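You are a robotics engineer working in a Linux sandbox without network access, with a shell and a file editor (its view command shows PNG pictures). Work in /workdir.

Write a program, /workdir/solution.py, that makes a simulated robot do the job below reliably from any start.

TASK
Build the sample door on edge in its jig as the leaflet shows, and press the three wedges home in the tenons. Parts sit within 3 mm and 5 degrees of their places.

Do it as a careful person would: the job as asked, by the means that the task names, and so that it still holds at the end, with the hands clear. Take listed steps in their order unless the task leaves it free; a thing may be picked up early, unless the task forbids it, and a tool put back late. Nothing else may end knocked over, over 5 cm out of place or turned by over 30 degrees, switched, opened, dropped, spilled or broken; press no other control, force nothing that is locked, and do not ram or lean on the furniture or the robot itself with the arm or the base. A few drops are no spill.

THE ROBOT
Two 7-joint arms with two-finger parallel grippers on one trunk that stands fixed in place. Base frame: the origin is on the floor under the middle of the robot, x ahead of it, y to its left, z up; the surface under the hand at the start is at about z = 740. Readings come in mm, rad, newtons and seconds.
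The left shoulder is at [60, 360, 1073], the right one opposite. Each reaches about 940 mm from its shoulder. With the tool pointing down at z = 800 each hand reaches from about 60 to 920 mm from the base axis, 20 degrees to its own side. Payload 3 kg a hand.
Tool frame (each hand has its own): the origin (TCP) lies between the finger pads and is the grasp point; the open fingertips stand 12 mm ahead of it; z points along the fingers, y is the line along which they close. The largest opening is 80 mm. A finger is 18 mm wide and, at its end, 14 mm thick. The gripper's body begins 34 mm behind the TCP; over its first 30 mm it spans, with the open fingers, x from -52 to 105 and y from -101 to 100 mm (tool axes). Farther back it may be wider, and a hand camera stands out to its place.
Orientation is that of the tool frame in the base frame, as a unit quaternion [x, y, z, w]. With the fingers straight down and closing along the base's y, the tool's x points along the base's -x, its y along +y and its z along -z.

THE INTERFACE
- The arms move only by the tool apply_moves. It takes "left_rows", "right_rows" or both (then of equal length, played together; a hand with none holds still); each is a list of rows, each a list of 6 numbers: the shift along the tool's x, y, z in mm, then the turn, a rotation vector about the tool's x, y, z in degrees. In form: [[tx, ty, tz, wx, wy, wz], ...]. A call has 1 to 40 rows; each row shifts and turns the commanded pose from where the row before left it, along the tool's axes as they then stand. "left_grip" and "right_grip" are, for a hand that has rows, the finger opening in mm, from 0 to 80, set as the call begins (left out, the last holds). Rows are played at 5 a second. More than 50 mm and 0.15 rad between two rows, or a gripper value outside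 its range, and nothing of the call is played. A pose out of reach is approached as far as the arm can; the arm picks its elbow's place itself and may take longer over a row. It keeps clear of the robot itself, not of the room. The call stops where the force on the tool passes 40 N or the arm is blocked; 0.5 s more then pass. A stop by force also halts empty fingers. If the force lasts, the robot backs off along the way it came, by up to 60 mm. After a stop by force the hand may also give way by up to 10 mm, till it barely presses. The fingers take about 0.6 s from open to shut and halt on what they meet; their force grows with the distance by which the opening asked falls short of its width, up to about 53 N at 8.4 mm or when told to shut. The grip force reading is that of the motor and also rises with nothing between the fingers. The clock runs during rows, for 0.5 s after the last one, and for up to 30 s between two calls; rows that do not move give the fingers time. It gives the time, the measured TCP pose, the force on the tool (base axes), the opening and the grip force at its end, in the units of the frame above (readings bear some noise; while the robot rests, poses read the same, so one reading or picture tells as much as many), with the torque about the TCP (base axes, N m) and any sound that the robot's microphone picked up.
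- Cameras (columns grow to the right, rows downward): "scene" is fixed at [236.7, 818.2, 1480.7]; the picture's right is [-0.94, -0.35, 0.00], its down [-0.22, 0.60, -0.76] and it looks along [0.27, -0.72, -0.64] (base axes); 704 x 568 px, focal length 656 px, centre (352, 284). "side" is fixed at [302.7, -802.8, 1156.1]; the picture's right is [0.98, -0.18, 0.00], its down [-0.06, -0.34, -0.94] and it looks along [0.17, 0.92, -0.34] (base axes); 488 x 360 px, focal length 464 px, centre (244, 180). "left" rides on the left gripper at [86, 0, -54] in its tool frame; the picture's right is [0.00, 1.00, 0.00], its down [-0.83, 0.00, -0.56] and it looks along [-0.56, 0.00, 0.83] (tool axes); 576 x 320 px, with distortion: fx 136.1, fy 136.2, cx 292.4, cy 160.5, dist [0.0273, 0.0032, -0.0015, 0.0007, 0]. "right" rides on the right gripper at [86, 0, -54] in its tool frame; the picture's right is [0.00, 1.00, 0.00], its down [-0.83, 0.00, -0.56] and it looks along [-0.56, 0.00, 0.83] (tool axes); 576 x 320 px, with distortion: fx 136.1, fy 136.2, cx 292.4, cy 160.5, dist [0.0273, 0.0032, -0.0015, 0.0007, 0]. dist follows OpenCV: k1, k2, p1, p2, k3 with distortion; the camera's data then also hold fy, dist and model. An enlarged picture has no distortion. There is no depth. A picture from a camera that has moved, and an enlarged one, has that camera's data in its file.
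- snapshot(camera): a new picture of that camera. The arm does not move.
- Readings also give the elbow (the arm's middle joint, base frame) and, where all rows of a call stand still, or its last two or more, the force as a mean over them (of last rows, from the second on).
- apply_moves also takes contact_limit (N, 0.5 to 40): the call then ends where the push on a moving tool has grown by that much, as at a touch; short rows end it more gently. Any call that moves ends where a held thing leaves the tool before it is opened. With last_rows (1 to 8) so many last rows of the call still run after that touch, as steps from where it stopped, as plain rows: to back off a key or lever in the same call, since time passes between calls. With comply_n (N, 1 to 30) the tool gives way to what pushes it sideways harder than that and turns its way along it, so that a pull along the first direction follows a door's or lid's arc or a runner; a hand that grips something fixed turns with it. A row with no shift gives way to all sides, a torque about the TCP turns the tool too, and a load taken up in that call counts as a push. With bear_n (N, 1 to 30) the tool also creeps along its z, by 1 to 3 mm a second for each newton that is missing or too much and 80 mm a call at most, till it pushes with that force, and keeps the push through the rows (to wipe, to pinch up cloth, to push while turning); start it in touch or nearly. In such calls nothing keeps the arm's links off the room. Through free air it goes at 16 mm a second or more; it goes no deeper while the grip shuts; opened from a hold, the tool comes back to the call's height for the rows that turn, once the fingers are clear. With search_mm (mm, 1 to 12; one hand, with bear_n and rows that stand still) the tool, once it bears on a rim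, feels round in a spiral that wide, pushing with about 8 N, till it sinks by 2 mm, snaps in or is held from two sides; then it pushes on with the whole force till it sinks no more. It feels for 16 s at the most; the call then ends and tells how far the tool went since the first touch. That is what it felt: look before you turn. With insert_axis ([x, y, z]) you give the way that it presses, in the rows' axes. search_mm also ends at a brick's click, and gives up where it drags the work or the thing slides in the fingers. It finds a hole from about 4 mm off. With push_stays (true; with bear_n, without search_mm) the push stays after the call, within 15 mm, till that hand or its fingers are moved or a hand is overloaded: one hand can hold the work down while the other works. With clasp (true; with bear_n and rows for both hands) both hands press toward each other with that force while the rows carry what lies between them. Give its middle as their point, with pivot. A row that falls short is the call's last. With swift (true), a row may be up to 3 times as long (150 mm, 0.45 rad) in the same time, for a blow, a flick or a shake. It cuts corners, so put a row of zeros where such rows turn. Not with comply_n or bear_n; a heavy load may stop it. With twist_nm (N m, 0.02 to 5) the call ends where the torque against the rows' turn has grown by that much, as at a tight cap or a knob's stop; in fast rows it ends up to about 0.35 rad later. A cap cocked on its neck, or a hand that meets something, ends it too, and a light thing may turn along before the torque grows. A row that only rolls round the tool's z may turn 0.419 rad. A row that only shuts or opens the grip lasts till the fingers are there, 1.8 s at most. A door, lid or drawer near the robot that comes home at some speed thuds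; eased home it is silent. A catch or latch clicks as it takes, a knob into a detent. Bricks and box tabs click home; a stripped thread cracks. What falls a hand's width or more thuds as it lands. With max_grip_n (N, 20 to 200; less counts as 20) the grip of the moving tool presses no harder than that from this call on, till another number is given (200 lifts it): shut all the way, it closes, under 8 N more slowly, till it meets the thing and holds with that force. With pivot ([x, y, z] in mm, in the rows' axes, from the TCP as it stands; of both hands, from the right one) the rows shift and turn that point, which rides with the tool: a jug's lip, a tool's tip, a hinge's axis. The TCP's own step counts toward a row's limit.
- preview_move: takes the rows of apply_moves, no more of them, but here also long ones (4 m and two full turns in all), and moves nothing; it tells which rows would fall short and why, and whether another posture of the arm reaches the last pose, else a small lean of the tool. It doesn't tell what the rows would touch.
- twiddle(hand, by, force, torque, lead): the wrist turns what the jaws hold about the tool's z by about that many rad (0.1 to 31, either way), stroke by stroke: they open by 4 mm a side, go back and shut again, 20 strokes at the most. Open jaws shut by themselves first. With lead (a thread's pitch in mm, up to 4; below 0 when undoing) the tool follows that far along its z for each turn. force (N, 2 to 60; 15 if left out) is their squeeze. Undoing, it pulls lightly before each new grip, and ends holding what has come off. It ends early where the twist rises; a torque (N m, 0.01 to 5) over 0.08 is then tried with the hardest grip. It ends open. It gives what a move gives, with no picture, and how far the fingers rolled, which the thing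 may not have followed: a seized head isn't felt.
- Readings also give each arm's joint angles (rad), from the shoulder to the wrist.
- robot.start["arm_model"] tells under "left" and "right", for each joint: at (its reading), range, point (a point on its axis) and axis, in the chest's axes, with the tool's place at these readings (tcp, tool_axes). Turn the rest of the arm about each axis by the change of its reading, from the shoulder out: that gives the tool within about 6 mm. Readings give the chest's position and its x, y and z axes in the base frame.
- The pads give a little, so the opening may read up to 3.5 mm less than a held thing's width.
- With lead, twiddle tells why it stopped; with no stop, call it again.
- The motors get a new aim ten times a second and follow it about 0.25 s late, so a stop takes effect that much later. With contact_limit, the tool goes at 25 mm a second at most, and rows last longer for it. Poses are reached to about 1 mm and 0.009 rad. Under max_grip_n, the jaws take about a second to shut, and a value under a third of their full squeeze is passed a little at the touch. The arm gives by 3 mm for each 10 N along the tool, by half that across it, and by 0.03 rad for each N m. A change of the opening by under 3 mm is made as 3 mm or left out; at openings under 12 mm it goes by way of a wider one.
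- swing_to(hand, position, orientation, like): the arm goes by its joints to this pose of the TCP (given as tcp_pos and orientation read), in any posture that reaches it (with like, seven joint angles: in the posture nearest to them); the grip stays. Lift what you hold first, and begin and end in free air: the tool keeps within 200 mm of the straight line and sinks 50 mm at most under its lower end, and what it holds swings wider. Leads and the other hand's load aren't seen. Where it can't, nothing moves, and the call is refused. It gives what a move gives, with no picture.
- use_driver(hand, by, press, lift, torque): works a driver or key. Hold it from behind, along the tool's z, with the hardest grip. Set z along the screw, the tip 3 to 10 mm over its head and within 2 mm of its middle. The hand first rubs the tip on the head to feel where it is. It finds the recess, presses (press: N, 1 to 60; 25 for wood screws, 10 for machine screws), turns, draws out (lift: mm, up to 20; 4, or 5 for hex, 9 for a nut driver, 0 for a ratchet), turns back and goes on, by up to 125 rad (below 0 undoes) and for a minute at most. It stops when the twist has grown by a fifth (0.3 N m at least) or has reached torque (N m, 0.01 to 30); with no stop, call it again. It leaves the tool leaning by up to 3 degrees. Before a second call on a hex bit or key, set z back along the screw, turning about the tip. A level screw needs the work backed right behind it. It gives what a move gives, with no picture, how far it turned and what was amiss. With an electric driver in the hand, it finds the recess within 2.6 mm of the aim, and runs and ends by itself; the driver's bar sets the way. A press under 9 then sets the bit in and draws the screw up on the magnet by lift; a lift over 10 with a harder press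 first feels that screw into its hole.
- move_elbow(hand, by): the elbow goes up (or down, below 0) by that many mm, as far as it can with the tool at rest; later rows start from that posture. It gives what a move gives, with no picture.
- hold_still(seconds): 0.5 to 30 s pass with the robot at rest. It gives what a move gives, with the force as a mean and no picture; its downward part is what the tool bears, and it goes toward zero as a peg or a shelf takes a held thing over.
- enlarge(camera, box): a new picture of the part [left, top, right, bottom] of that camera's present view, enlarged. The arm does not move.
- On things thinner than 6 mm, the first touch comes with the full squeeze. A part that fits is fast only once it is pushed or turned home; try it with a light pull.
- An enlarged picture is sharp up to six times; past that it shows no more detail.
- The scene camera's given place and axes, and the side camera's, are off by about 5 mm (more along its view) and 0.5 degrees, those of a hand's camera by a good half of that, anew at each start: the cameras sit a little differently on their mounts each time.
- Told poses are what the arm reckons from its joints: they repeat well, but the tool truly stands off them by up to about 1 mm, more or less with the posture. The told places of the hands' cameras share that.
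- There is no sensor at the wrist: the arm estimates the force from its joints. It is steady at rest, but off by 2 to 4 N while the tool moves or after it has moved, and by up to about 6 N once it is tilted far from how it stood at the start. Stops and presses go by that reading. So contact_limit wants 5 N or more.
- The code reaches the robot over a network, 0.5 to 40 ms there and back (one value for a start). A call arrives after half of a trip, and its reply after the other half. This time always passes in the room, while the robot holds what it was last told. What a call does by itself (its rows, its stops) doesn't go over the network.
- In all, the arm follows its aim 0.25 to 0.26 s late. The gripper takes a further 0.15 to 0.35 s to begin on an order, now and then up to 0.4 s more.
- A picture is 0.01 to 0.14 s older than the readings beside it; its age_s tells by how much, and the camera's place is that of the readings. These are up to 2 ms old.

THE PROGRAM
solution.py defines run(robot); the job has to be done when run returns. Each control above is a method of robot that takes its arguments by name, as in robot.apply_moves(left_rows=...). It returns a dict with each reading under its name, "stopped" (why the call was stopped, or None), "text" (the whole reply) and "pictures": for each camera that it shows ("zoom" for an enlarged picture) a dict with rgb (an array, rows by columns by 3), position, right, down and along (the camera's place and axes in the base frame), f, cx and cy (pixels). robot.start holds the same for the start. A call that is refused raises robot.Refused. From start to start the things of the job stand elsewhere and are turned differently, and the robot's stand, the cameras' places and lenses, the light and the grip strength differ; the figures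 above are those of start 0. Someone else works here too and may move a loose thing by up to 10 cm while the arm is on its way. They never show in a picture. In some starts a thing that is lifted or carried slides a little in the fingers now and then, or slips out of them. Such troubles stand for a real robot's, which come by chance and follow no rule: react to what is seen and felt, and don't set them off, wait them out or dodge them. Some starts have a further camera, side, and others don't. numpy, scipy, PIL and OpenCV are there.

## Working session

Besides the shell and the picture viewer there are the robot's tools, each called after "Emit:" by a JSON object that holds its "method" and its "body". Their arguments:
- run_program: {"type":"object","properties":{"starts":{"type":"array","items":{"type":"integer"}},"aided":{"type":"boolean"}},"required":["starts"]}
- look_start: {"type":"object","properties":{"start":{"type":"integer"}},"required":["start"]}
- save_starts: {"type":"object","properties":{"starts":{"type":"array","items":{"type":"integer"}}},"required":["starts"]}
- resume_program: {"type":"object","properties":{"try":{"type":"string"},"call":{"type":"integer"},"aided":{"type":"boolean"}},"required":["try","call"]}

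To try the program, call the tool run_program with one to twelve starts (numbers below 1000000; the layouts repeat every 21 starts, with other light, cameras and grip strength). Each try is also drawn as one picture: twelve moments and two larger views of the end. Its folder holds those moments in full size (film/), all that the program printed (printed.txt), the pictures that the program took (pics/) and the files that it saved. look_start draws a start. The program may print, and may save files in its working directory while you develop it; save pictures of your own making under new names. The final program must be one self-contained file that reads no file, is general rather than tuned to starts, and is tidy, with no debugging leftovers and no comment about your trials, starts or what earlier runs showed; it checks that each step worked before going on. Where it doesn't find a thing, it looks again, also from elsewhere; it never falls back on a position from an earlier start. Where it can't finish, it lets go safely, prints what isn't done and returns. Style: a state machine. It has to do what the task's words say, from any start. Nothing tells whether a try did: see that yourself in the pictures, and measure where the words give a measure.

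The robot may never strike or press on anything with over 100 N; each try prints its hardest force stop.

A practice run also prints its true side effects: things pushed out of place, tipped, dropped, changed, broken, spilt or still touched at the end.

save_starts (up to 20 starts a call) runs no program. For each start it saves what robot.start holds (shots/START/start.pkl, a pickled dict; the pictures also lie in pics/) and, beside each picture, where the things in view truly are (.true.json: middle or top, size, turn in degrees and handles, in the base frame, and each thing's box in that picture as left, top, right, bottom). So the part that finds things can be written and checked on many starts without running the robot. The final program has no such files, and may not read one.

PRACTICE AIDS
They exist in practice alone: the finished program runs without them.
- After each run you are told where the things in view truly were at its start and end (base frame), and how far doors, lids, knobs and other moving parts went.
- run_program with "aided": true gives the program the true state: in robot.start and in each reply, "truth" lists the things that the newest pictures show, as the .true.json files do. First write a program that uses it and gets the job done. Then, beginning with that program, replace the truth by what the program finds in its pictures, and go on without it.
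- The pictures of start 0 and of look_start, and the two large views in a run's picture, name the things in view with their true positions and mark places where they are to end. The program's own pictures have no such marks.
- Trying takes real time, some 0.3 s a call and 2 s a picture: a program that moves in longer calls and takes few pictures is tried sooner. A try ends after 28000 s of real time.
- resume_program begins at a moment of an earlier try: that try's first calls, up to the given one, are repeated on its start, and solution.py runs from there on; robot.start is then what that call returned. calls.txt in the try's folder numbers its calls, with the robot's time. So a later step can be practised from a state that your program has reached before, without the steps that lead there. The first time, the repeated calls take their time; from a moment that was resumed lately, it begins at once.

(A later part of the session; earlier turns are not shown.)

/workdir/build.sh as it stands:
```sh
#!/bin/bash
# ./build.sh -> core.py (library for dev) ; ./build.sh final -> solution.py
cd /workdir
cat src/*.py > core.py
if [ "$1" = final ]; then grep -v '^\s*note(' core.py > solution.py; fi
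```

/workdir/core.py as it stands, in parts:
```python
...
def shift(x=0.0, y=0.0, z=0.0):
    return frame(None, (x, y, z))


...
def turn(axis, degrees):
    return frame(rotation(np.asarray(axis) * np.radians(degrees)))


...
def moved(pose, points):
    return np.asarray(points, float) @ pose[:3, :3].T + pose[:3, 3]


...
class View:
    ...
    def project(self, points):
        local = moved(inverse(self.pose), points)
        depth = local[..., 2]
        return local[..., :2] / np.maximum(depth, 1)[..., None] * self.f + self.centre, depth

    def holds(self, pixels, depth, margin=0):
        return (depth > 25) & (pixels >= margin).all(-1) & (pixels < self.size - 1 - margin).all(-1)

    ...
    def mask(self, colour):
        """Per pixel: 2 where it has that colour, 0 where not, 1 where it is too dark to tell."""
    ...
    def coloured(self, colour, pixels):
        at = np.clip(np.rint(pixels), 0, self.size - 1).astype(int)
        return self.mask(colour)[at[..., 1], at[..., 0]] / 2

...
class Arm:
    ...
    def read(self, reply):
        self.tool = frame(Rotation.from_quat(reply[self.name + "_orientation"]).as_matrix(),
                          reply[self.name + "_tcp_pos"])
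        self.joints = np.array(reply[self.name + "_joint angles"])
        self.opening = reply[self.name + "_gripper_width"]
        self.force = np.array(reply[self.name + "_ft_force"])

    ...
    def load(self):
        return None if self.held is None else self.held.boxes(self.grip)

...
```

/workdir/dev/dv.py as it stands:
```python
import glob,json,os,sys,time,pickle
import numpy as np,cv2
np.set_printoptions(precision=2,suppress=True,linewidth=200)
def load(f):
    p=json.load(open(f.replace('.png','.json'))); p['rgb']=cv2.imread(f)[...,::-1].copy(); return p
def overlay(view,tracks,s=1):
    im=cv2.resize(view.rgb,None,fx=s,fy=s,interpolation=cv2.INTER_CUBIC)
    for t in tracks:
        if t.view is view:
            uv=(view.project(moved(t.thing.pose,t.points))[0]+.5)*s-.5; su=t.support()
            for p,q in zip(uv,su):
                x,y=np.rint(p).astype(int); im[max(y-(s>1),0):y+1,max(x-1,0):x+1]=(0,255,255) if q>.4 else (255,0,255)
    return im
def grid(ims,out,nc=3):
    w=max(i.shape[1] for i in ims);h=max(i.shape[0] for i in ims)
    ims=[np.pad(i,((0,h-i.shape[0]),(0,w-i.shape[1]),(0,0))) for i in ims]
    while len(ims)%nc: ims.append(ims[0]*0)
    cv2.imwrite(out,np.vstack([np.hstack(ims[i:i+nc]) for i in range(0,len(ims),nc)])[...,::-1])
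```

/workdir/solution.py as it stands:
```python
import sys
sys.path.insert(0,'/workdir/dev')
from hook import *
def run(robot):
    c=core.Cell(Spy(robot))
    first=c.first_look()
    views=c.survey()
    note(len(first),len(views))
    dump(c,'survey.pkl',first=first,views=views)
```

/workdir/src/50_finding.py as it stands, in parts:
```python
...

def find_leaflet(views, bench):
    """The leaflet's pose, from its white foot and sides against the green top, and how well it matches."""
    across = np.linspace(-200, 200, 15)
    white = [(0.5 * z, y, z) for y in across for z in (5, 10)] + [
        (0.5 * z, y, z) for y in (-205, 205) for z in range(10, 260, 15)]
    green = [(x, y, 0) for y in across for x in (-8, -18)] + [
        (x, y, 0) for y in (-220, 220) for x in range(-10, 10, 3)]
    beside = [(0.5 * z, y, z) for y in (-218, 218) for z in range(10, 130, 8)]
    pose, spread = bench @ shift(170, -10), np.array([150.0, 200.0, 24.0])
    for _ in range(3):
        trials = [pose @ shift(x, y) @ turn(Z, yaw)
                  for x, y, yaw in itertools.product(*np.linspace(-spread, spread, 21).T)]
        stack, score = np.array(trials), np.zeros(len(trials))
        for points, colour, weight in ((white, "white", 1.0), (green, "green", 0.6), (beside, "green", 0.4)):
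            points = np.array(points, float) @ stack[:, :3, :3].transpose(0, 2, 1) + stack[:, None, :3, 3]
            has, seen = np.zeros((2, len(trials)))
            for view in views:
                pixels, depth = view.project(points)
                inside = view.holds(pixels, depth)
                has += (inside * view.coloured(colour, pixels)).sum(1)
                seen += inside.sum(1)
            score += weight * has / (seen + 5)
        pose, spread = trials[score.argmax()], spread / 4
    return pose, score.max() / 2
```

View /workdir/start0/pics/000_scene.png

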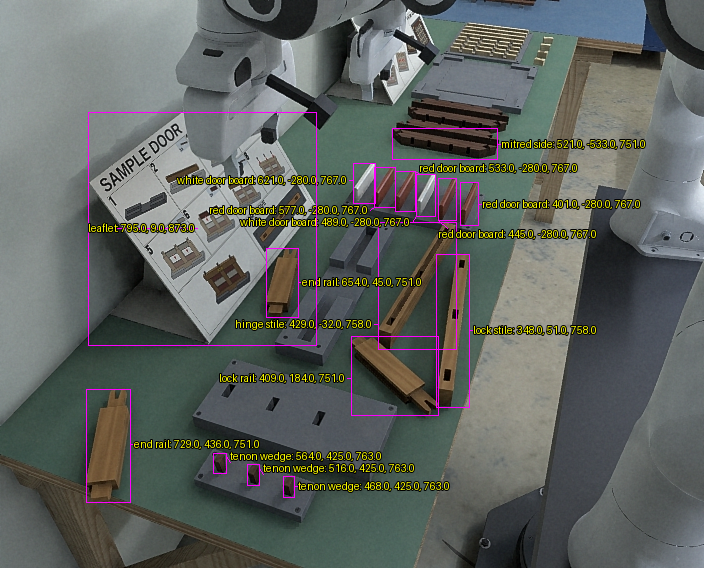

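Emit:
{"method": "run_program", "body": {"starts": [0,2,3,4,11,12,13,14,15,17,19]}}

```text
start 0: the program ran to its end; ended at 34 s after 44 calls; force stops 0; side effects: none; picture: runs/008_start0/film.png
truly, at the start (base frame, mm): hinge stile middle [429.0, -32.0, 758.0], turned -94.0 degrees; lock stile middle [348.0, 51.0, 758.0], turned -81.0 degrees; end rail middle [729.0, 436.0, 751.0], turned 28.0 degrees; lock rail middle [409.0, 184.0, 751.0], turned 59.0 degrees; end rail middle [654.0, 45.0, 751.0], turned 16.0 degrees; red door board middle [401.0, -280.0, 767.0], turned -90.0 degrees; red door board middle [533.0, -280.0, 767.0], turned -90.0 degrees; white door board middle [489.0, -280.0, 767.0], turned -90.0 degrees; white door board middle [621.0, -280.0, 767.0], turned -90.0 degrees; red door board middle [445.0, -280.0, 767.0], turned -90.0 degrees; red door board middle [577.0, -280.0, 767.0], turned -90.0 degrees; tenon wedge middle [468.0, 425.0, 763.0], turned -90.0 degrees; tenon wedge middle [516.0, 425.0, 763.0], turned -90.0 degrees; tenon wedge middle [564.0, 425.0, 763.0], turned -90.0 degrees; mitred side middle [521.0, -533.0, 751.0], turned 0.0 degrees; leaflet middle [795.0, 9.0, 873.0], turned -91.0 degrees
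truly, at the end (base frame, mm): hinge stile middle [429.0, -32.0, 758.0], turned -94.0 degrees; lock stile middle [348.0, 51.0, 758.0], turned -81.0 degrees; end rail middle [729.0, 436.0, 751.0], turned 28.0 degrees; lock rail middle [409.0, 184.0, 751.0], turned 59.0 degrees; end rail middle [654.0, 45.0, 751.0], turned 16.0 degrees; red door board middle [401.0, -280.0, 767.0], turned -90.0 degrees; red door board middle [533.0, -280.0, 767.0], turned -90.0 degrees; white door board middle [489.0, -280.0, 767.0], turned -90.0 degrees; white door board middle [621.0, -280.0, 767.0], turned -90.0 degrees; red door board middle [445.0, -280.0, 767.0], turned -90.0 degrees; red door board middle [577.0, -280.0, 767.0], turned -90.0 degrees; tenon wedge middle [468.0, 425.0, 763.0], turned -90.0 degrees; tenon wedge middle [516.0, 425.0, 763.0], turned -90.0 degrees; tenon wedge middle [564.0, 425.0, 763.0], turned -90.0 degrees; mitred side middle [521.0, -533.0, 751.0], turned 0.0 degrees; mitred side middle [521.0, -597.0, 751.0], turned -180.0 degrees

start 2: the program ran to its end; ended at 37 s after 47 calls; force stops 0; side effects: none; picture: runs/008_start2/film.png
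truly, at the start (base frame, mm): hinge stile middle [506.0, -80.0, 758.0], turned -90.0 degrees; lock stile middle [467.0, -148.0, 758.0], turned -89.0 degrees; end rail middle [715.0, 218.0, 751.0], turned -176.0 degrees; lock rail middle [489.0, -115.0, 787.0], turned -73.0 degrees; end rail middle [384.0, 109.0, 751.0], turned 110.0 degrees; red door board middle [451.0, -380.0, 767.0], turned -90.0 degrees; red door board middle [583.0, -380.0, 767.0], turned -90.0 degrees; white door board middle [539.0, -380.0, 767.0], turned -90.0 degrees; white door board middle [671.0, -380.0, 767.0], turned -90.0 degrees; red door board middle [495.0, -380.0, 767.0], turned -90.0 degrees; red door board middle [627.0, -380.0, 767.0], turned -90.0 degrees; tenon wedge middle [518.0, 325.0, 763.0], turned -90.0 degrees; tenon wedge middle [566.0, 325.0, 763.0], turned -90.0 degrees; tenon wedge middle [614.0, 325.0, 763.0], turned -90.0 degrees; leaflet middle [840.0, -80.0, 873.0], turned -90.0 degrees
truly, at the end (base frame, mm): hinge stile middle [506.0, -80.0, 758.0], turned -90.0 degrees; lock stile middle [467.0, -148.0, 758.0], turned -89.0 degrees; end rail middle [715.0, 218.0, 751.0], turned -176.0 degrees; lock rail middle [489.0, -115.0, 787.0], turned -73.0 degrees; end rail middle [384.0, 109.0, 751.0], turned 110.0 degrees; red door board middle [451.0, -380.0, 767.0], turned -90.0 degrees; red door board middle [583.0, -380.0, 767.0], turned -90.0 degrees; white door board middle [539.0, -380.0, 767.0], turned -90.0 degrees; white door board middle [671.0, -380.0, 767.0], turned -90.0 degrees; red door board middle [495.0, -380.0, 767.0], turned -90.0 degrees; red door board middle [627.0, -380.0, 767.0], turned -90.0 degrees; tenon wedge middle [518.0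, 325.0, 763.0], turned -90.0 degrees; tenon wedge middle [566.0, 325.0, 763.0], turned -90.0 degrees; tenon wedge middle [614.0, 325.0, 763.0], turned -90.0 degrees; mitred side middle [571.0, -633.0, 751.0], turned 0.0 degrees; mitred side middle [571.0, -697.0, 751.0], turned -180.0 degrees

start 3: the program ran to its end; ended at 39 s after 46 calls; force stops 0; side effects: none; picture: runs/008_start3/film.png
truly, at the start (base frame, mm): hinge stile middle [633.0, -26.0, 758.0], turned 98.0 degrees; lock stile middle [497.0, -48.0, 758.0], turned -100.0 degrees; end rail middle [804.0, 41.0, 758.0], turned -163.0 degrees; lock rail middle [784.0, 378.0, 751.0], turned 16.0 degrees; end rail middle [843.0, 193.0, 751.0], turned -40.0 degrees; red door board middle [551.0, -380.0, 767.0], turned -90.0 degrees; red door board middle [683.0, -380.0, 767.0], turned -90.0 degrees; white door board middle [639.0, -380.0, 767.0], turned -90.0 degrees; white door board middle [771.0, -380.0, 767.0], turned -90.0 degrees; red door board middle [595.0, -380.0, 767.0], turned -90.0 degrees; red door board middle [727.0, -380.0, 767.0], turned -90.0 degrees; tenon wedge middle [618.0, 325.0, 763.0], turned -90.0 degrees; tenon wedge middle [666.0, 325.0, 763.0], turned -90.0 degrees; tenon wedge middle [714.0, 325.0, 763.0], turned -90.0 degrees; leaflet middle [940.0, -80.0, 873.0], turned -90.0 degrees
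truly, at the end (base frame, mm): hinge stile middle [633.0, -26.0, 758.0], turned 98.0 degrees; lock stile middle [497.0, -48.0, 758.0], turned -100.0 degrees; end rail middle [804.0, 41.0, 758.0], turned -163.0 degrees; lock rail middle [784.0, 378.0, 751.0], turned 16.0 degrees; end rail middle [843.0, 193.0, 751.0], turned -40.0 degrees; red door board middle [551.0, -380.0, 767.0], turned -90.0 degrees; red door board middle [683.0, -380.0, 767.0], turned -90.0 degrees; white door board middle [639.0, -380.0, 767.0], turned -90.0 degrees; white door board middle [771.0, -380.0, 767.0], turned -90.0 degrees; red door board middle [595.0, -380.0, 767.0], turned -90.0 degrees; red door board middle [727.0, -380.0, 767.0], turned -90.0 degrees; tenon wedge middle [618.0, 325.0, 763.0], turned -90.0 degrees; tenon wedge middle [666.0, 325.0, 763.0], turned -90.0 degrees; tenon wedge middle [714.0, 325.0, 763.0], turned -90.0 degrees; mitred side middle [671.0, -633.0, 751.0], turned 0.0 degrees

start 4: the program ran to its end; ended at 36 s after 46 calls; force stops 0; side effects: none; picture: runs/008_start4/film.png
truly, at the start (base frame, mm): hinge stile middle [516.0, -2.0, 758.0], turned 104.0 degrees; lock stile middle [400.0, 19.0, 758.0], turned 95.0 degrees; end rail middle [718.0, 230.0, 763.0], turned -93.0 degrees; lock rail middle [685.0, 149.0, 758.0], turned -107.0 degrees; end rail middle [671.0, 276.0, 775.0], turned -87.0 degrees; red door board middle [451.0, -280.0, 767.0], turned -90.0 degrees; red door board middle [583.0, -280.0, 767.0], turned -90.0 degrees; white door board middle [539.0, -280.0, 767.0], turned -90.0 degrees; white door board middle [671.0, -280.0, 767.0], turned -90.0 degrees; red door board middle [495.0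, -280.0, 767.0], turned -90.0 degrees; red door board middle [627.0, -280.0, 767.0], turned -90.0 degrees; tenon wedge middle [518.0, 425.0, 763.0], turned -90.0 degrees; tenon wedge middle [566.0, 425.0, 763.0], turned -90.0 degrees; tenon wedge middle [614.0, 425.0, 763.0], turned -90.0 degrees; leaflet middle [827.0, -36.0, 873.0], turned -88.0 degrees; mitred side middle [571.0, -533.0, 751.0], turned 0.0 degrees
truly, at the end (base frame, mm): hinge stile middle [516.0, -2.0, 758.0], turned 104.0 degrees; lock stile middle [400.0, 19.0, 758.0], turned 95.0 degrees; end rail middle [718.0, 230.0, 763.0], turned -93.0 degrees; lock rail middle [685.0, 149.0, 758.0], turned -107.0 degrees; end rail middle [671.0, 276.0, 775.0], turned -87.0 degrees; red door board middle [451.0, -280.0, 767.0], turned -90.0 degrees; red door board middle [583.0, -280.0, 767.0], turned -90.0 degrees; white door board middle [539.0, -280.0, 767.0], turned -90.0 degrees; white door board middle [671.0, -280.0, 767.0], turned -90.0 degrees; red door board middle [495.0, -280.0, 767.0], turned -90.0 degrees; red door board middle [627.0, -280.0, 767.0], turned -90.0 degrees; tenon wedge middle [518.0, 425.0, 763.0], turned -90.0 degrees; tenon wedge middle [566.0, 425.0, 763.0], turned -90.0 degrees; tenon wedge middle [614.0, 425.0, 763.0], turned -90.0 degrees; mitred side middle [571.0, -533.0, 751.0], turned 0.0 degrees; mitred side middle [571.0, -597.0, 751.0], turned 180.0 degrees

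start 11: the program ran to its end; ended at 32 s after 44 calls; force stops 0; side effects: none; picture: runs/008_start11/film.png
truly, at the start (base frame, mm): hinge stile middle [573.0, 69.0, 758.0], turned -93.0 degrees; lock stile middle [424.0, 41.0, 758.0], turned 94.0 degrees; end rail middle [665.0, 449.0, 751.0], turned 160.0 degrees; lock rail middle [291.0, 412.0, 751.0], turned 164.0 degrees; end rail middle [305.0, 169.0, 751.0], turned -5.0 degrees; red door board middle [351.0, -230.0, 767.0], turned -90.0 degrees; red door board middle [483.0, -230.0, 767.0], turned -90.0 degrees; white door board middle [439.0, -230.0, 767.0], turned -90.0 degrees; white door board middle [571.0, -230.0, 767.0], turned -90.0 degrees; red door board middle [395.0, -230.0, 767.0], turned -90.0 degrees; red door board middle [527.0, -230.0, 767.0], turned -90.0 degrees; tenon wedge middle [418.0, 475.0, 763.0], turned -90.0 degrees; tenon wedge middle [466.0, 475.0, 763.0], turned -90.0 degrees; tenon wedge middle [514.0, 475.0, 763.0], turned -90.0 degrees; leaflet middle [721.0, 124.0, 873.0], turned -90.0 degrees
truly, at the end (base frame, mm): hinge stile middle [573.0, 69.0, 758.0], turned -93.0 degrees; lock stile middle [424.0, 41.0, 758.0], turned 94.0 degrees; end rail middle [665.0, 449.0, 751.0], turned 160.0 degrees; lock rail middle [291.0, 412.0, 751.0], turned 164.0 degrees; end rail middle [305.0, 169.0, 751.0], turned -5.0 degrees; red door board middle [351.0, -230.0, 767.0], turned -90.0 degrees; red door board middle [483.0, -230.0, 767.0], turned -90.0 degrees; white door board middle [439.0, -230.0, 767.0], turned -90.0 degrees; white door board middle [571.0, -230.0, 767.0], turned -90.0 degrees; red door board middle [395.0, -230.0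, 767.0], turned -90.0 degrees; red door board middle [527.0, -230.0, 767.0], turned -90.0 degrees; tenon wedge middle [418.0, 475.0, 763.0], turned -90.0 degrees; tenon wedge middle [466.0, 475.0, 763.0], turned -90.0 degrees; tenon wedge middle [514.0, 475.0, 763.0], turned -90.0 degrees; mitred side middle [471.0, -483.0, 751.0], turned 0.0 degrees; mitred side middle [471.0, -547.0, 751.0], turned 180.0 degrees

start 12: the program ran to its end; ended at 36 s after 46 calls; force stops 0; side effects: none; picture: runs/008_start12/film.png
truly, at the start (base frame, mm): hinge stile middle [527.0, -24.0, 758.0], turned -90.0 degrees; lock stile middle [447.0, -102.0, 758.0], turned 91.0 degrees; end rail middle [894.0, 233.0, 751.0], turned -155.0 degrees; lock rail middle [463.0, 204.0, 751.0], turned 81.0 degrees; end rail middle [762.0, 425.0, 751.0], turned -61.0 degrees; red door board middle [501.0, -280.0, 767.0], turned -90.0 degrees; red door board middle [633.0, -280.0, 767.0], turned -90.0 degrees; white door board middle [589.0, -280.0, 767.0], turned -90.0 degrees; white door board middle [721.0, -280.0, 767.0], turned -90.0 degrees; red door board middle [545.0, -280.0, 767.0], turned -90.0 degrees; red door board middle [677.0, -280.0, 767.0], turned -90.0 degrees; tenon wedge middle [568.0, 425.0, 763.0], turned -90.0 degrees; tenon wedge middle [616.0, 425.0, 763.0], turned -90.0 degrees; tenon wedge middle [664.0, 425.0, 763.0], turned -90.0 degrees; mitred side middle [621.0, -533.0, 751.0], turned 0.0 degrees
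truly, at the end (base frame, mm): hinge stile middle [527.0, -24.0, 758.0], turned -90.0 degrees; lock stile middle [447.0, -102.0, 758.0], turned 91.0 degrees; end rail middle [894.0, 233.0, 751.0], turned -155.0 degrees; lock rail middle [463.0, 204.0, 751.0], turned 81.0 degrees; end rail middle [762.0, 425.0, 751.0], turned -61.0 degrees; red door board middle [501.0, -280.0, 767.0], turned -90.0 degrees; red door board middle [633.0, -280.0, 767.0], turned -90.0 degrees; white door board middle [589.0, -280.0, 767.0], turned -90.0 degrees; white door board middle [721.0, -280.0, 767.0], turned -90.0 degrees; red door board middle [545.0, -280.0, 767.0], turned -90.0 degrees; red door board middle [677.0, -280.0, 767.0], turned -90.0 degrees; tenon wedge middle [568.0, 425.0, 763.0], turned -90.0 degrees; tenon wedge middle [616.0, 425.0, 763.0], turned -90.0 degrees; tenon wedge middle [664.0, 425.0, 763.0], turned -90.0 degrees; mitred side middle [621.0, -533.0, 751.0], turned 0.0 degrees

start 13: the program ran to its end; ended at 36 s after 44 calls; force stops 0; side effects: none; picture: runs/008_start13/film.png
truly, at the start (base frame, mm): hinge stile middle [568.0, -123.0, 758.0], turned -86.0 degrees; lock stile middle [443.0, -230.0, 758.0], turned -95.0 degrees; end rail middle [475.0, 33.0, 751.0], turned -151.0 degrees; lock rail middle [653.0, -230.0, 773.0], turned 177.0 degrees; end rail middle [653.0, 82.0, 751.0], turned -90.0 degrees; red door board middle [501.0, -430.0, 767.0], turned -90.0 degrees; red door board middle [633.0, -430.0, 767.0], turned -90.0 degrees; white door board middle [589.0, -430.0, 767.0], turned -90.0 degrees; white door board middle [721.0, -430.0, 767.0], turned -90.0 degrees; red door board middle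 [545.0, -430.0, 767.0], turned -90.0 degrees; red door board middle [677.0, -430.0, 767.0], turned -90.0 degrees; tenon wedge middle [568.0, 275.0, 763.0], turned -90.0 degrees; tenon wedge middle [616.0, 275.0, 763.0], turned -90.0 degrees; tenon wedge middle [664.0, 275.0, 763.0], turned -90.0 degrees; leaflet middle [877.0, -54.0, 873.0], turned -95.0 degrees
truly, at the end (base frame, mm): hinge stile middle [568.0, -123.0, 758.0], turned -86.0 degrees; lock stile middle [443.0, -230.0, 758.0], turned -95.0 degrees; end rail middle [475.0, 33.0, 751.0], turned -151.0 degrees; lock rail middle [653.0, -230.0, 773.0], turned 177.0 degrees; end rail middle [653.0, 82.0, 751.0], turned -90.0 degrees; red door board middle [501.0, -430.0, 767.0], turned -90.0 degrees; red door board middle [633.0, -430.0, 767.0], turned -90.0 degrees; white door board middle [589.0, -430.0, 767.0], turned -90.0 degrees; white door board middle [721.0, -430.0, 767.0], turned -90.0 degrees; red door board middle [545.0, -430.0, 767.0], turned -90.0 degrees; red door board middle [677.0, -430.0, 767.0], turned -90.0 degrees; tenon wedge middle [568.0, 275.0, 763.0], turned -90.0 degrees; tenon wedge middle [616.0, 275.0, 763.0], turned -90.0 degrees; tenon wedge middle [664.0, 275.0, 763.0], turned -90.0 degrees; mitred side middle [621.0, -683.0, 751.0], turned 0.0 degrees

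start 14: the program ran to its end; ended at 34 s after 44 calls; force stops 0; side effects: none; picture: runs/008_start14/film.png
truly, at the start (base frame, mm): hinge stile middle [356.0, 5.0, 758.0], turned -91.0 degrees; lock stile middle [298.0, -43.0, 758.0], turned -94.0 degrees; end rail middle [394.0, -2.0, 779.0], turned -96.0 degrees; lock rail middle [534.0, 60.0, 765.0], turned -13.0 degrees; end rail middle [545.0, -50.0, 751.0], turned -1.0 degrees; red door board middle [301.0, -330.0, 767.0], turned -90.0 degrees; red door board middle [433.0, -330.0, 767.0], turned -90.0 degrees; white door board middle [389.0, -330.0, 767.0], turned -90.0 degrees; white door board middle [521.0, -330.0, 767.0], turned -90.0 degrees; red door board middle [345.0, -330.0, 767.0], turned -90.0 degrees; red door board middle [477.0, -330.0, 767.0], turned -90.0 degrees; tenon wedge middle [368.0, 375.0, 763.0], turned -90.0 degrees; tenon wedge middle [416.0, 375.0, 763.0], turned -90.0 degrees; tenon wedge middle [464.0, 375.0, 763.0], turned -90.0 degrees; leaflet middle [687.0, 13.0, 873.0], turned -91.0 degrees
truly, at the end (base frame, mm): hinge stile middle [356.0, 5.0, 758.0], turned -91.0 degrees; lock stile middle [298.0, -43.0, 758.0], turned -94.0 degrees; end rail middle [394.0, -2.0, 779.0], turned -96.0 degrees; lock rail middle [534.0, 60.0, 765.0], turned -13.0 degrees; end rail middle [545.0, -50.0, 751.0], turned -1.0 degrees; red door board middle [301.0, -330.0, 767.0], turned -90.0 degrees; red door board middle [433.0, -330.0, 767.0], turned -90.0 degrees; white door board middle [389.0, -330.0, 767.0], turned -90.0 degrees; white door board middle [521.0, -330.0, 767.0], turned -90.0 degrees; red door board middle [345.0, -330.0, 767.0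], turned -90.0 degrees; red door board middle [477.0, -330.0, 767.0], turned -90.0 degrees; tenon wedge middle [368.0, 375.0, 763.0], turned -90.0 degrees; tenon wedge middle [416.0, 375.0, 763.0], turned -90.0 degrees; tenon wedge middle [464.0, 375.0, 763.0], turned -90.0 degrees; mitred side middle [421.0, -583.0, 751.0], turned 0.0 degrees; mitred side middle [421.0, -647.0, 751.0], turned 180.0 degrees

start 15: the program ran to its end; ended at 34 s after 45 calls; force stops 0; side effects: none; picture: runs/008_start15/film.png
truly, at the start (base frame, mm): hinge stile middle [521.0, -6.0, 758.0], turned -96.0 degrees; lock stile middle [404.0, 52.0, 758.0], turned -80.0 degrees; end rail middle [699.0, -65.0, 751.0], turned -172.0 degrees; lock rail middle [453.0, 164.0, 767.0], turned -81.0 degrees; end rail middle [679.0, 146.0, 751.0], turned 9.0 degrees; red door board middle [451.0, -280.0, 767.0], turned -90.0 degrees; red door board middle [583.0, -280.0, 767.0], turned -90.0 degrees; white door board middle [539.0, -280.0, 767.0], turned -90.0 degrees; white door board middle [671.0, -280.0, 767.0], turned -90.0 degrees; red door board middle [495.0, -280.0, 767.0], turned -90.0 degrees; red door board middle [627.0, -280.0, 767.0], turned -90.0 degrees; tenon wedge middle [518.0, 425.0, 763.0], turned -90.0 degrees; tenon wedge middle [566.0, 425.0, 763.0], turned -90.0 degrees; tenon wedge middle [614.0, 425.0, 763.0], turned -90.0 degrees; leaflet middle [826.0, 109.0, 873.0], turned -88.0 degrees; mitred side middle [571.0, -533.0, 751.0], turned 0.0 degrees
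truly, at the end (base frame, mm): hinge stile middle [521.0, -6.0, 758.0], turned -96.0 degrees; lock stile middle [404.0, 52.0, 758.0], turned -80.0 degrees; end rail middle [699.0, -65.0, 751.0], turned -172.0 degrees; lock rail middle [453.0, 164.0, 767.0], turned -81.0 degrees; end rail middle [679.0, 146.0, 751.0], turned 9.0 degrees; red door board middle [451.0, -280.0, 767.0], turned -90.0 degrees; red door board middle [583.0, -280.0, 767.0], turned -90.0 degrees; white door board middle [539.0, -280.0, 767.0], turned -90.0 degrees; white door board middle [671.0, -280.0, 767.0], turned -90.0 degrees; red door board middle [495.0, -280.0, 767.0], turned -90.0 degrees; red door board middle [627.0, -280.0, 767.0], turned -90.0 degrees; tenon wedge middle [518.0, 425.0, 763.0], turned -90.0 degrees; tenon wedge middle [566.0, 425.0, 763.0], turned -90.0 degrees; tenon wedge middle [614.0, 425.0, 763.0], turned -90.0 degrees; mitred side middle [571.0, -533.0, 751.0], turned 0.0 degrees; mitred side middle [571.0, -597.0, 751.0], turned 180.0 degrees

start 17: the program ran to its end; ended at 38 s after 47 calls; force stops 0; side effects: none; picture: runs/008_start17/film.png
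truly, at the start (base frame, mm): hinge stile middle [676.0, 49.0, 758.0], turned 84.0 degrees; lock stile middle [394.0, -169.0, 758.0], turned 80.0 degrees; end rail middle [562.0, 528.0, 751.0], turned 95.0 degrees; lock rail middle [450.0, 176.0, 751.0], turned 88.0 degrees; end rail middle [446.0, 276.0, 751.0], turned 90.0 degrees; red door board middle [451.0, -230.0, 767.0], turned -90.0 degrees; red door board middle [583.0, -230.0, 767.0], turned -90.0 degrees; white door board middle [539.0, -230.0, 767.0], turned -90.0 degrees; white door board middle [671.0, -230.0, 767.0], turned -90.0 degrees; red door board middle [495.0, -230.0, 767.0], turned -90.0 degrees; red door board middle [627.0, -230.0, 767.0], turned -90.0 degrees; tenon wedge middle [518.0, 475.0, 763.0], turned -90.0 degrees; tenon wedge middle [566.0, 475.0, 763.0], turned -90.0 degrees; tenon wedge middle [615.0, 475.0, 763.0], turned -90.0 degrees; leaflet middle [826.0, 63.0, 873.0], turned -92.0 degrees
truly, at the end (base frame, mm): hinge stile middle [676.0, 49.0, 758.0], turned 84.0 degrees; lock stile middle [394.0, -169.0, 758.0], turned 80.0 degrees; end rail middle [562.0, 528.0, 751.0], turned 95.0 degrees; lock rail middle [450.0, 176.0, 751.0], turned 88.0 degrees; end rail middle [446.0, 276.0, 751.0], turned 90.0 degrees; red door board middle [451.0, -230.0, 767.0], turned -90.0 degrees; red door board middle [583.0, -230.0, 767.0], turned -90.0 degrees; white door board middle [539.0, -230.0, 767.0], turned -90.0 degrees; white door board middle [671.0, -230.0, 767.0], turned -90.0 degrees; red door board middle [495.0, -230.0, 767.0], turned -90.0 degrees; red door board middle [627.0, -230.0, 767.0], turned -90.0 degrees; tenon wedge middle [518.0, 475.0, 763.0],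 turned -90.0 degrees; tenon wedge middle [566.0, 475.0, 763.0], turned -90.0 degrees; tenon wedge middle [615.0, 475.0, 763.0], turned -90.0 degrees; mitred side middle [571.0, -483.0, 751.0], turned 0.0 degrees; mitred side middle [571.0, -547.0, 751.0], turned 180.0 degrees

start 19: the program ran to its end; ended at 35 s after 44 calls; force stops 0; side effects: none; picture: runs/008_start19/film.png
truly, at the start (base frame, mm): hinge stile middle [572.0, 132.0, 758.0], turned -100.0 degrees; lock stile middle [456.0, -8.0, 758.0], turned -95.0 degrees; end rail middle [740.0, -7.0, 758.0], turned 147.0 degrees; lock rail middle [743.0, 111.0, 818.0], turned -179.0 degrees; end rail middle [819.0, 432.0, 751.0], turned -120.0 degrees; red door board middle [501.0, -230.0, 767.0], turned -90.0 degrees; red door board middle [633.0, -230.0, 767.0], turned -90.0 degrees; white door board middle [589.0, -230.0, 767.0], turned -90.0 degrees; white door board middle [721.0, -230.0, 767.0], turned -90.0 degrees; red door board middle [545.0, -230.0, 767.0], turned -90.0 degrees; red door board middle [677.0, -230.0, 767.0], turned -90.0 degrees; tenon wedge middle [568.0, 475.0, 763.0], turned -90.0 degrees; tenon wedge middle [616.0, 475.0, 763.0], turned -90.0 degrees; tenon wedge middle [664.0, 475.0, 763.0], turned -90.0 degrees; mitred side middle [621.0, -483.0, 751.0], turned 0.0 degrees; leaflet middle [872.0, 67.0, 873.0], turned -97.0 degrees
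truly, at the end (base frame, mm): hinge stile middle [572.0, 132.0, 758.0], turned -100.0 degrees; lock stile middle [456.0, -8.0, 758.0], turned -95.0 degrees; end rail middle [740.0, -7.0, 758.0], turned 147.0 degrees; lock rail middle [743.0, 111.0, 818.0], turned -179.0 degrees; end rail middle [819.0, 432.0, 751.0], turned -120.0 degrees; red door board middle [501.0, -230.0, 767.0], turned -90.0 degrees; red door board middle [633.0, -230.0, 767.0], turned -90.0 degrees; white door board middle [589.0, -230.0, 767.0], turned -90.0 degrees; white door board middle [721.0, -230.0, 767.0], turned -90.0 degrees; red door board middle [545.0, -230.0, 767.0], turned -90.0 degrees; red door board middle [677.0, -230.0, 767.0], turned -90.0 degrees; tenon wedge middle [568.0, 475.0, 763.0], turned -90.0 degrees; tenon wedge middle [616.0, 475.0, 763.0], turned -90.0 degrees; tenon wedge middle [664.0, 475.0, 763.0], turned -90.0 degrees; mitred side middle [621.0, -483.0, 751.0], turned 0.0 degrees
```

```bash
cd /workdir && mkdir -p data && for d in runs/007_start* runs/008_start*; do n=${d##*start}; mv $d/survey.pkl data/s$n.pkl; echo $n $(cat $d/log.txt); done; python3 -c "
import json
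print(json.dumps(json.load(open('shots/1/pics/000_scene.true.json'))[-2:] if isinstance(json.load(open('shots/1/pics/000_scene.true.json')),list) else json.load(open('shots/1/pics/000_scene.true.json')))[:1500])"
```

```text
1 [12 7s r11 c5] bench 0.68 [650. -35. 740.] leaflet 0.90 [779. -47. 740.] [44 35s r34 c8] 8 24
8 [12 7s r11 c4] bench 0.79 [455. -30. 740.] leaflet 0.89 [598. -29. 740.] [46 34s r36 c7] 8 24
0 [12 7s r17 c5] bench 0.78 [555. 20. 740.] leaflet 0.82 [704. 9. 740.] [44 34s r51 c8] 8 24
11 [12 7s r22 c5] bench 0.74 [500. 70. 740.] leaflet 0.73 [628. 123. 740.] [44 32s r50 c8] 8 24
12 [12 5s r20 c5] bench 0.73 [650. 20. 740.] leaflet 0.89 [788. -29. 740.] [46 35s r49 c8] 8 24
13 [12 7s r19 c5] bench 0.68 [ 655. -130. 740.] leaflet 0.93 [787. -44. 740.] [44 36s r46 c8] 8 24
14 [12 7s r20 c5] bench 0.75 [455. -30. 740.] leaflet 0.88 [599. 14. 740.] [44 34s r49 c8] 8 24
15 [12 6s r16 c5] bench 0.69 [605. 15. 740.] leaflet 0.76 [734. 100. 740.] [45 34s r52 c8] 8 24
17 [12 6s r21 c5] bench 0.73 [600. 70. 740.] leaflet 0.69 [741. 65. 740.] [47 37s r49 c8] 8 24
19 [12 7s r21 c5] bench 0.69 [655. 65. 740.] leaflet 0.60 [791. 72. 740.] [44 35s r50 c8] 8 24
2 [12 6s r15 c5] bench 0.72 [605. -80. 740.] leaflet 0.84 [746. -80. 740.] [47 37s r49 c8] 8 24
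3 [12 7s r23 c5] bench 0.70 [705. -80. 740.] leaflet 0.60 [ 851. -240. 740.] [46 39s r56 c7] 8 24
4 [12 6s r16 c5] bench 0.70 [605. 20. 740.] leaflet 0.75 [733. -33. 740.] [46 36s r50 c8] 8 24
{"time_s": 0.0, "things": [{"name": "hinge stile", "centre": [538.0, 11.0, 758.0], "size": [320.0, 22.0, 36.0], "yaw": -94.0, "tilt": 0, "foot_top_z": [740.0, 776.0], "box": [335, 171, 444, 318]}, {"name": "lock stile", "centre": [432.0, 118.0, 758.0], "size": [320.0, 22.0, 36.0], "yaw": 82.0, "tilt": 0, "foot_top_z": [740.0, 776.0], "box": [333, 109, 421, 208]}, {"name": "end rail", "centre": [536.0, 159.0, 800.0], "size": [36.0, 22.0, 177.0], "yaw": -100.0, "tilt": 63, "foot_top_z": [749.0, 851.0], "box": [392, 112, 476, 199]}, {"name": "lock rail", "centre": [572.0, -107.0, 758.0], "size": [36.0, 22.0, 177.0], "yaw": -176.0, "tilt": 90, "foot_top_z": [740.0, 776.0], "box": [351, 251, 410, 350]}, {"name": "end rail", "centre": [853.0, 265.0, 751.0], "size": [36.0, 22.0, 177.0], "yaw": 37.0, "tilt": 90, "foot_top_z": [740.0, 762.0], "box": [607, 159, 649, 205]}, {"name": "red door board", "centre": [501.0, -330.0, 767.0], "size": [107.0, 9.0, 44.0], "yaw": -90.0, "tilt": 0, "foot_top_z": [745.0, 788.0], "box": [230, 360, 282, 441]}, {"name": "red door board", "centre": [633.0, -330.0, 767.0], "size": [107.0, 9.0, 44.0], "yaw": -90.0, "tilt": 0, "foot_top_z": [745.0, 788.0], "box": [325, 401, 371, 488]}, {"name": "white door board", "centre": [589.0, -330.0, 767.0], "size": [107.0, 9.0, 44.0], "yaw": -90.0, "tilt": 0, "foot_top_z": [745.0, 788.0], "box": [292, 387, 340, 472]}, {"name": "white door board", "centre": [721.0, -330.0, 767.0], "size": [107.0, 9.0, 44.0], "yaw": -9
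```

```bash
cd /workdir && cat >> dev/dv.py <<'EOF'
def truth(n):
    out={}
    for f in glob.glob(f'/workdir/shots/{n%21}/pics/*.true.json'):
        for t in json.load(open(f))['things']: out[(t['name'],tuple(t['centre']))]=t
    return list(out.values())
def data(n):
    d=pickle.load(open(f'/workdir/data/s{n}.pkl','rb')); return d['cell'],d['first'],d['views']
EOF
cat > dev/t3.py <<'EOF'
exec(open('dev/dv.py').read())
sys.path.insert(0,'.'); from core import *
c,first,views=data(3)
print([t for t in truth(3) if t['name']=='leaflet'])
grid([cv2.resize(v.rgb,None,fx=.6,fy=.6,interpolation=cv2.INTER_AREA) for v in first+views],'pics/m0.png',4)
EOF
python3 dev/t3.py
```

```text
[{'name': 'leaflet', 'centre': [940.0, -80.0, 873.0], 'size': [420.0, 193.0, 265.0], 'yaw': -90.0, 'tilt': 0, 'foot_top_z': [740.0, 1005.0], 'box': [43, 176, 271, 290]}]
```

View /workdir/pics/m0.png

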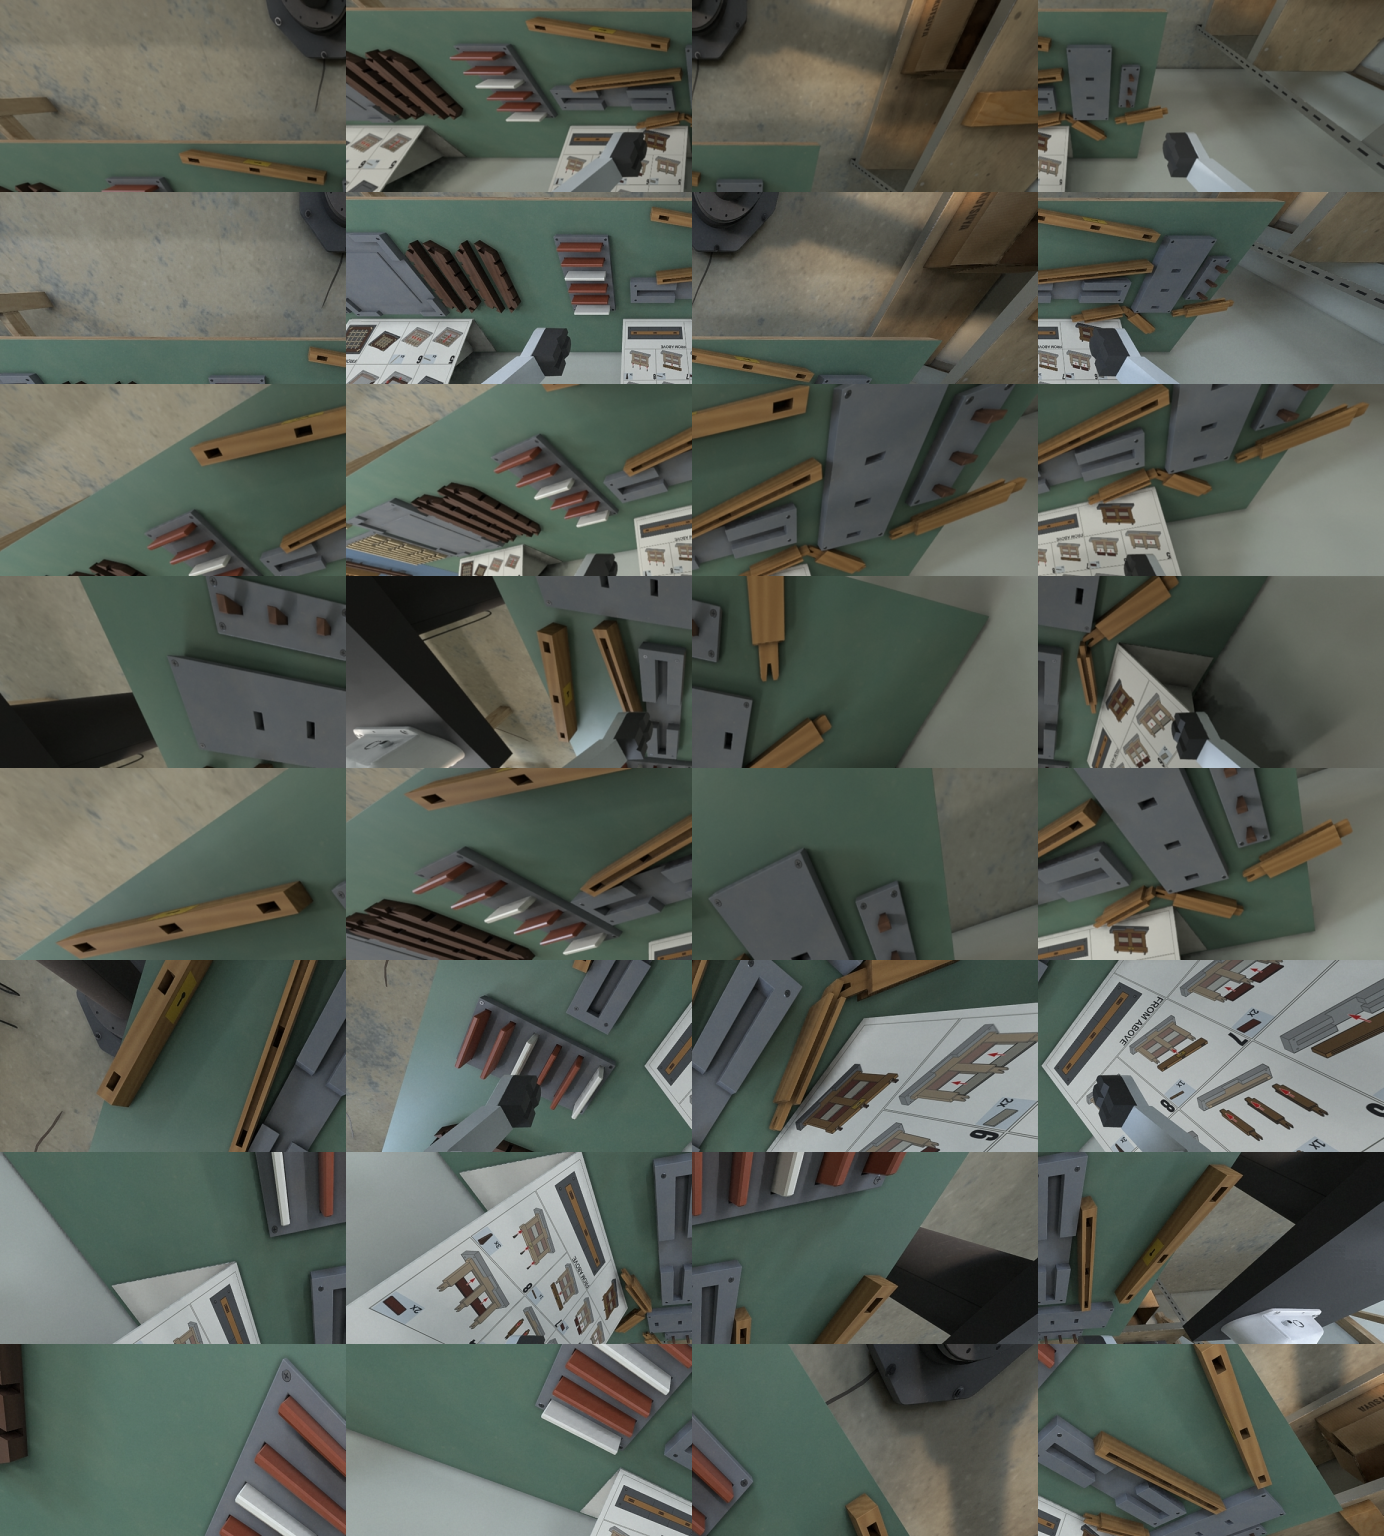

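```bash
cd /workdir && python3 - <<'EOF'
s=open('src/50_finding.py').read()
i=s.index('def find_leaflet')
s=s[:i]+'''def posed_points(poses, points):
    return points.astype(np.float32) @ poses[:, :3, :3].transpose(0, 2, 1) + poses[:, None, :3, 3]


def climb(score, poses, spread, keep, rounds=24):
    """Improve poses by random twists of a shrinking spread, dropping the worst.  Returns the best first."""
    chance, poses = np.random.default_rng(0), np.array(poses, np.float32)
    values = score(poses)
    for count, scale in zip(np.geomspace(min(len(poses), 12 * keep), keep, rounds), np.geomspace(1, 0.12, rounds)):
        order = np.argsort(-values)[:int(count)]
        poses, values = poses[order], values[order]
        twists = chance.normal(0, scale * spread, (len(poses) * 8, 6)) * (chance.random((len(poses) * 8, 6)) < 0.5)
        steps = np.tile(np.eye(4, dtype=np.float32), (len(twists), 1, 1))
        steps[:, :3, :3], steps[:, :3, 3] = Rotation.from_rotvec(twists[:, 3:]).as_matrix(), twists[:, :3]
        trials = poses[:, None] @ steps.reshape(-1, 8, 4, 4)
        tried = score(trials.reshape(-1, 4, 4)).reshape(-1, 8)
        better = tried.max(1) > values
        poses[better], values[better] = trials[better, tried.argmax(1)[better]], tried.max(1)[better]
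    order = np.argsort(-values)
    return poses[order].astype(float), values[order]


def find_leaflet(views, bench):
    """The leaflet's pose, from its white sheet against the green top, and how well it matches."""
    across = np.linspace(-200, 200, 11)
    rim = [(0.5 * z, y, z) for y in across for z in (6, 255)] + [
        (0.5 * z, y, z) for y in (-204, 204) for z in range(10, 260, 25)]
    sheet = [(0.5 * z, y, z) for y in across for z in (30, 90, 150, 210)]
    front = [(x, y, 0) for y in across for x in (-6, -25)]
    beside = [(0.5 * z, y, z) for y in (-217, 217) for z in (0, 10, 20, 40, 70, 100)]

    def score(poses):
        total = 0
        for points, colour in ((rim, "white"), (sheet, "white"), (front, "green"), (beside, "green")):
            points = posed_points(poses, np.array(points))
            has, seen = np.zeros((2, len(poses)))
            for view in views:
                pixels, depth = view.project(points)
                inside = view.holds(pixels, depth)
                has += (inside * view.coloured(colour, pixels)).sum(1)
                seen += inside.sum(1)
            total = total + has / (seen + 5) / 4
        return total

    seeds = [bench @ shift(x, y) @ turn(Z, yaw) for x, y, yaw
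             in itertools.product(range(60, 260, 15), range(-200, 201, 30), range(-18, 19, 6))]
    poses, values = climb(score, seeds, np.array([8, 20, 0, 0, 0, 0.05]), 4, 12)
    return poses[0], values[0]
'''
open('src/50_finding.py','w').write(s)
EOF
./build.sh; cat > dev/t4.py <<'EOF'
exec(open('dev/dv.py').read())
sys.path.insert(0,'.'); from core import *
for n in (0,1,2,3,4,8,11,12,13,14,15,17,19):
    c,first,views=data(n); t=time.time()
    L=[t for t in truth(n) if t['name']=='leaflet']
    p,v=find_leaflet(first,c.bench)
    mid=moved(p,[96,0,0]); yaw=np.degrees(np.arctan2(p[1,0],p[0,0]))
    print(n,round(v,2),mid[:2],round(yaw,1),L and (L[0]['centre'],L[0]['yaw']+90),round(time.time()-t,1))
EOF
python3 dev/t4.py
```

```text
0 0.73 [798.79   6.55] 0.2 ([795.0, 9.0, 873.0], -1.0) 0.4
1 0.82 [871.85 -53.28] -4.2 ([871.0, -53.0, 873.0], -3.0) 0.4
2 0.79 [838.23 -81.39] -1.0 ([840.0, -80.0, 873.0], 0.0) 0.3
3 0.63 [ 942.46 -259.07] 11.1 ([940.0, -80.0, 873.0], 0.0) 0.4
4 0.71 [827.9  -32.14] 1.2 ([827.0, -36.0, 873.0], 2.0) 0.4
8 0.81 [688.39 -26.57] -1.2 ([690.0, -30.0, 873.0], 0.0) 0.4
11 0.67 [718.72 123.84] 1.2 ([721.0, 124.0, 873.0], 0.0) 0.4
12 0.78 [880.75 -34.11] -1.9 [] 0.4
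13 0.82 [881.6  -54.39] -5.5 ([877.0, -54.0, 873.0], -5.0) 0.3
14 0.72 [689.5   14.83] -0.6 ([687.0, 13.0, 873.0], -1.0) 0.4
15 0.65 [827.55 106.62] 2.6 ([826.0, 109.0, 873.0], 2.0) 0.4
17 0.61 [828.79  58.78] -4.5 ([826.0, 63.0, 873.0], -2.0) 0.4
19 0.62 [851.62  69.18] -0.5 ([872.0, 67.0, 873.0], -7.0) 0.4
```

```bash
cd /workdir && cat > dev/t5.py <<'EOF'
exec(open('dev/dv.py').read())
sys.path.insert(0,'.'); from core import *
ims=[]
for n in (3,19):
    c,first,views=data(n)
    for v in first:
        if v.mask('green').mean()>.3:
            m=np.zeros_like(v.rgb); m[v.mask('white')==2]=255; m[v.mask('green')==2]=(0,160,0); m[v.mask('wood')==2]=(220,140,40); m[v.mask('green')==1]=(0,0,160)
            ims+=[cv2.resize(i,None,fx=.6,fy=.6,interpolation=cv2.INTER_AREA) for i in (v.rgb,m)]
    print([(a.camera.cast,a.camera.light) for a in c.arms])
grid(ims,'pics/m0.png',4)
EOF
python3 dev/t5.py
```

```text
[((np.float32(-0.06449151), np.float32(0.0023937821)), np.float32(88.102585)), ((np.float32(-0.14419174), np.float32(-0.0036925673)), np.float32(97.42919))]
[((np.float32(-0.1114347), np.float32(-0.009587705)), np.float32(83.220345)), ((np.float32(-0.09435117), np.float32(-0.006727636)), np.float32(76.23534))]
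```

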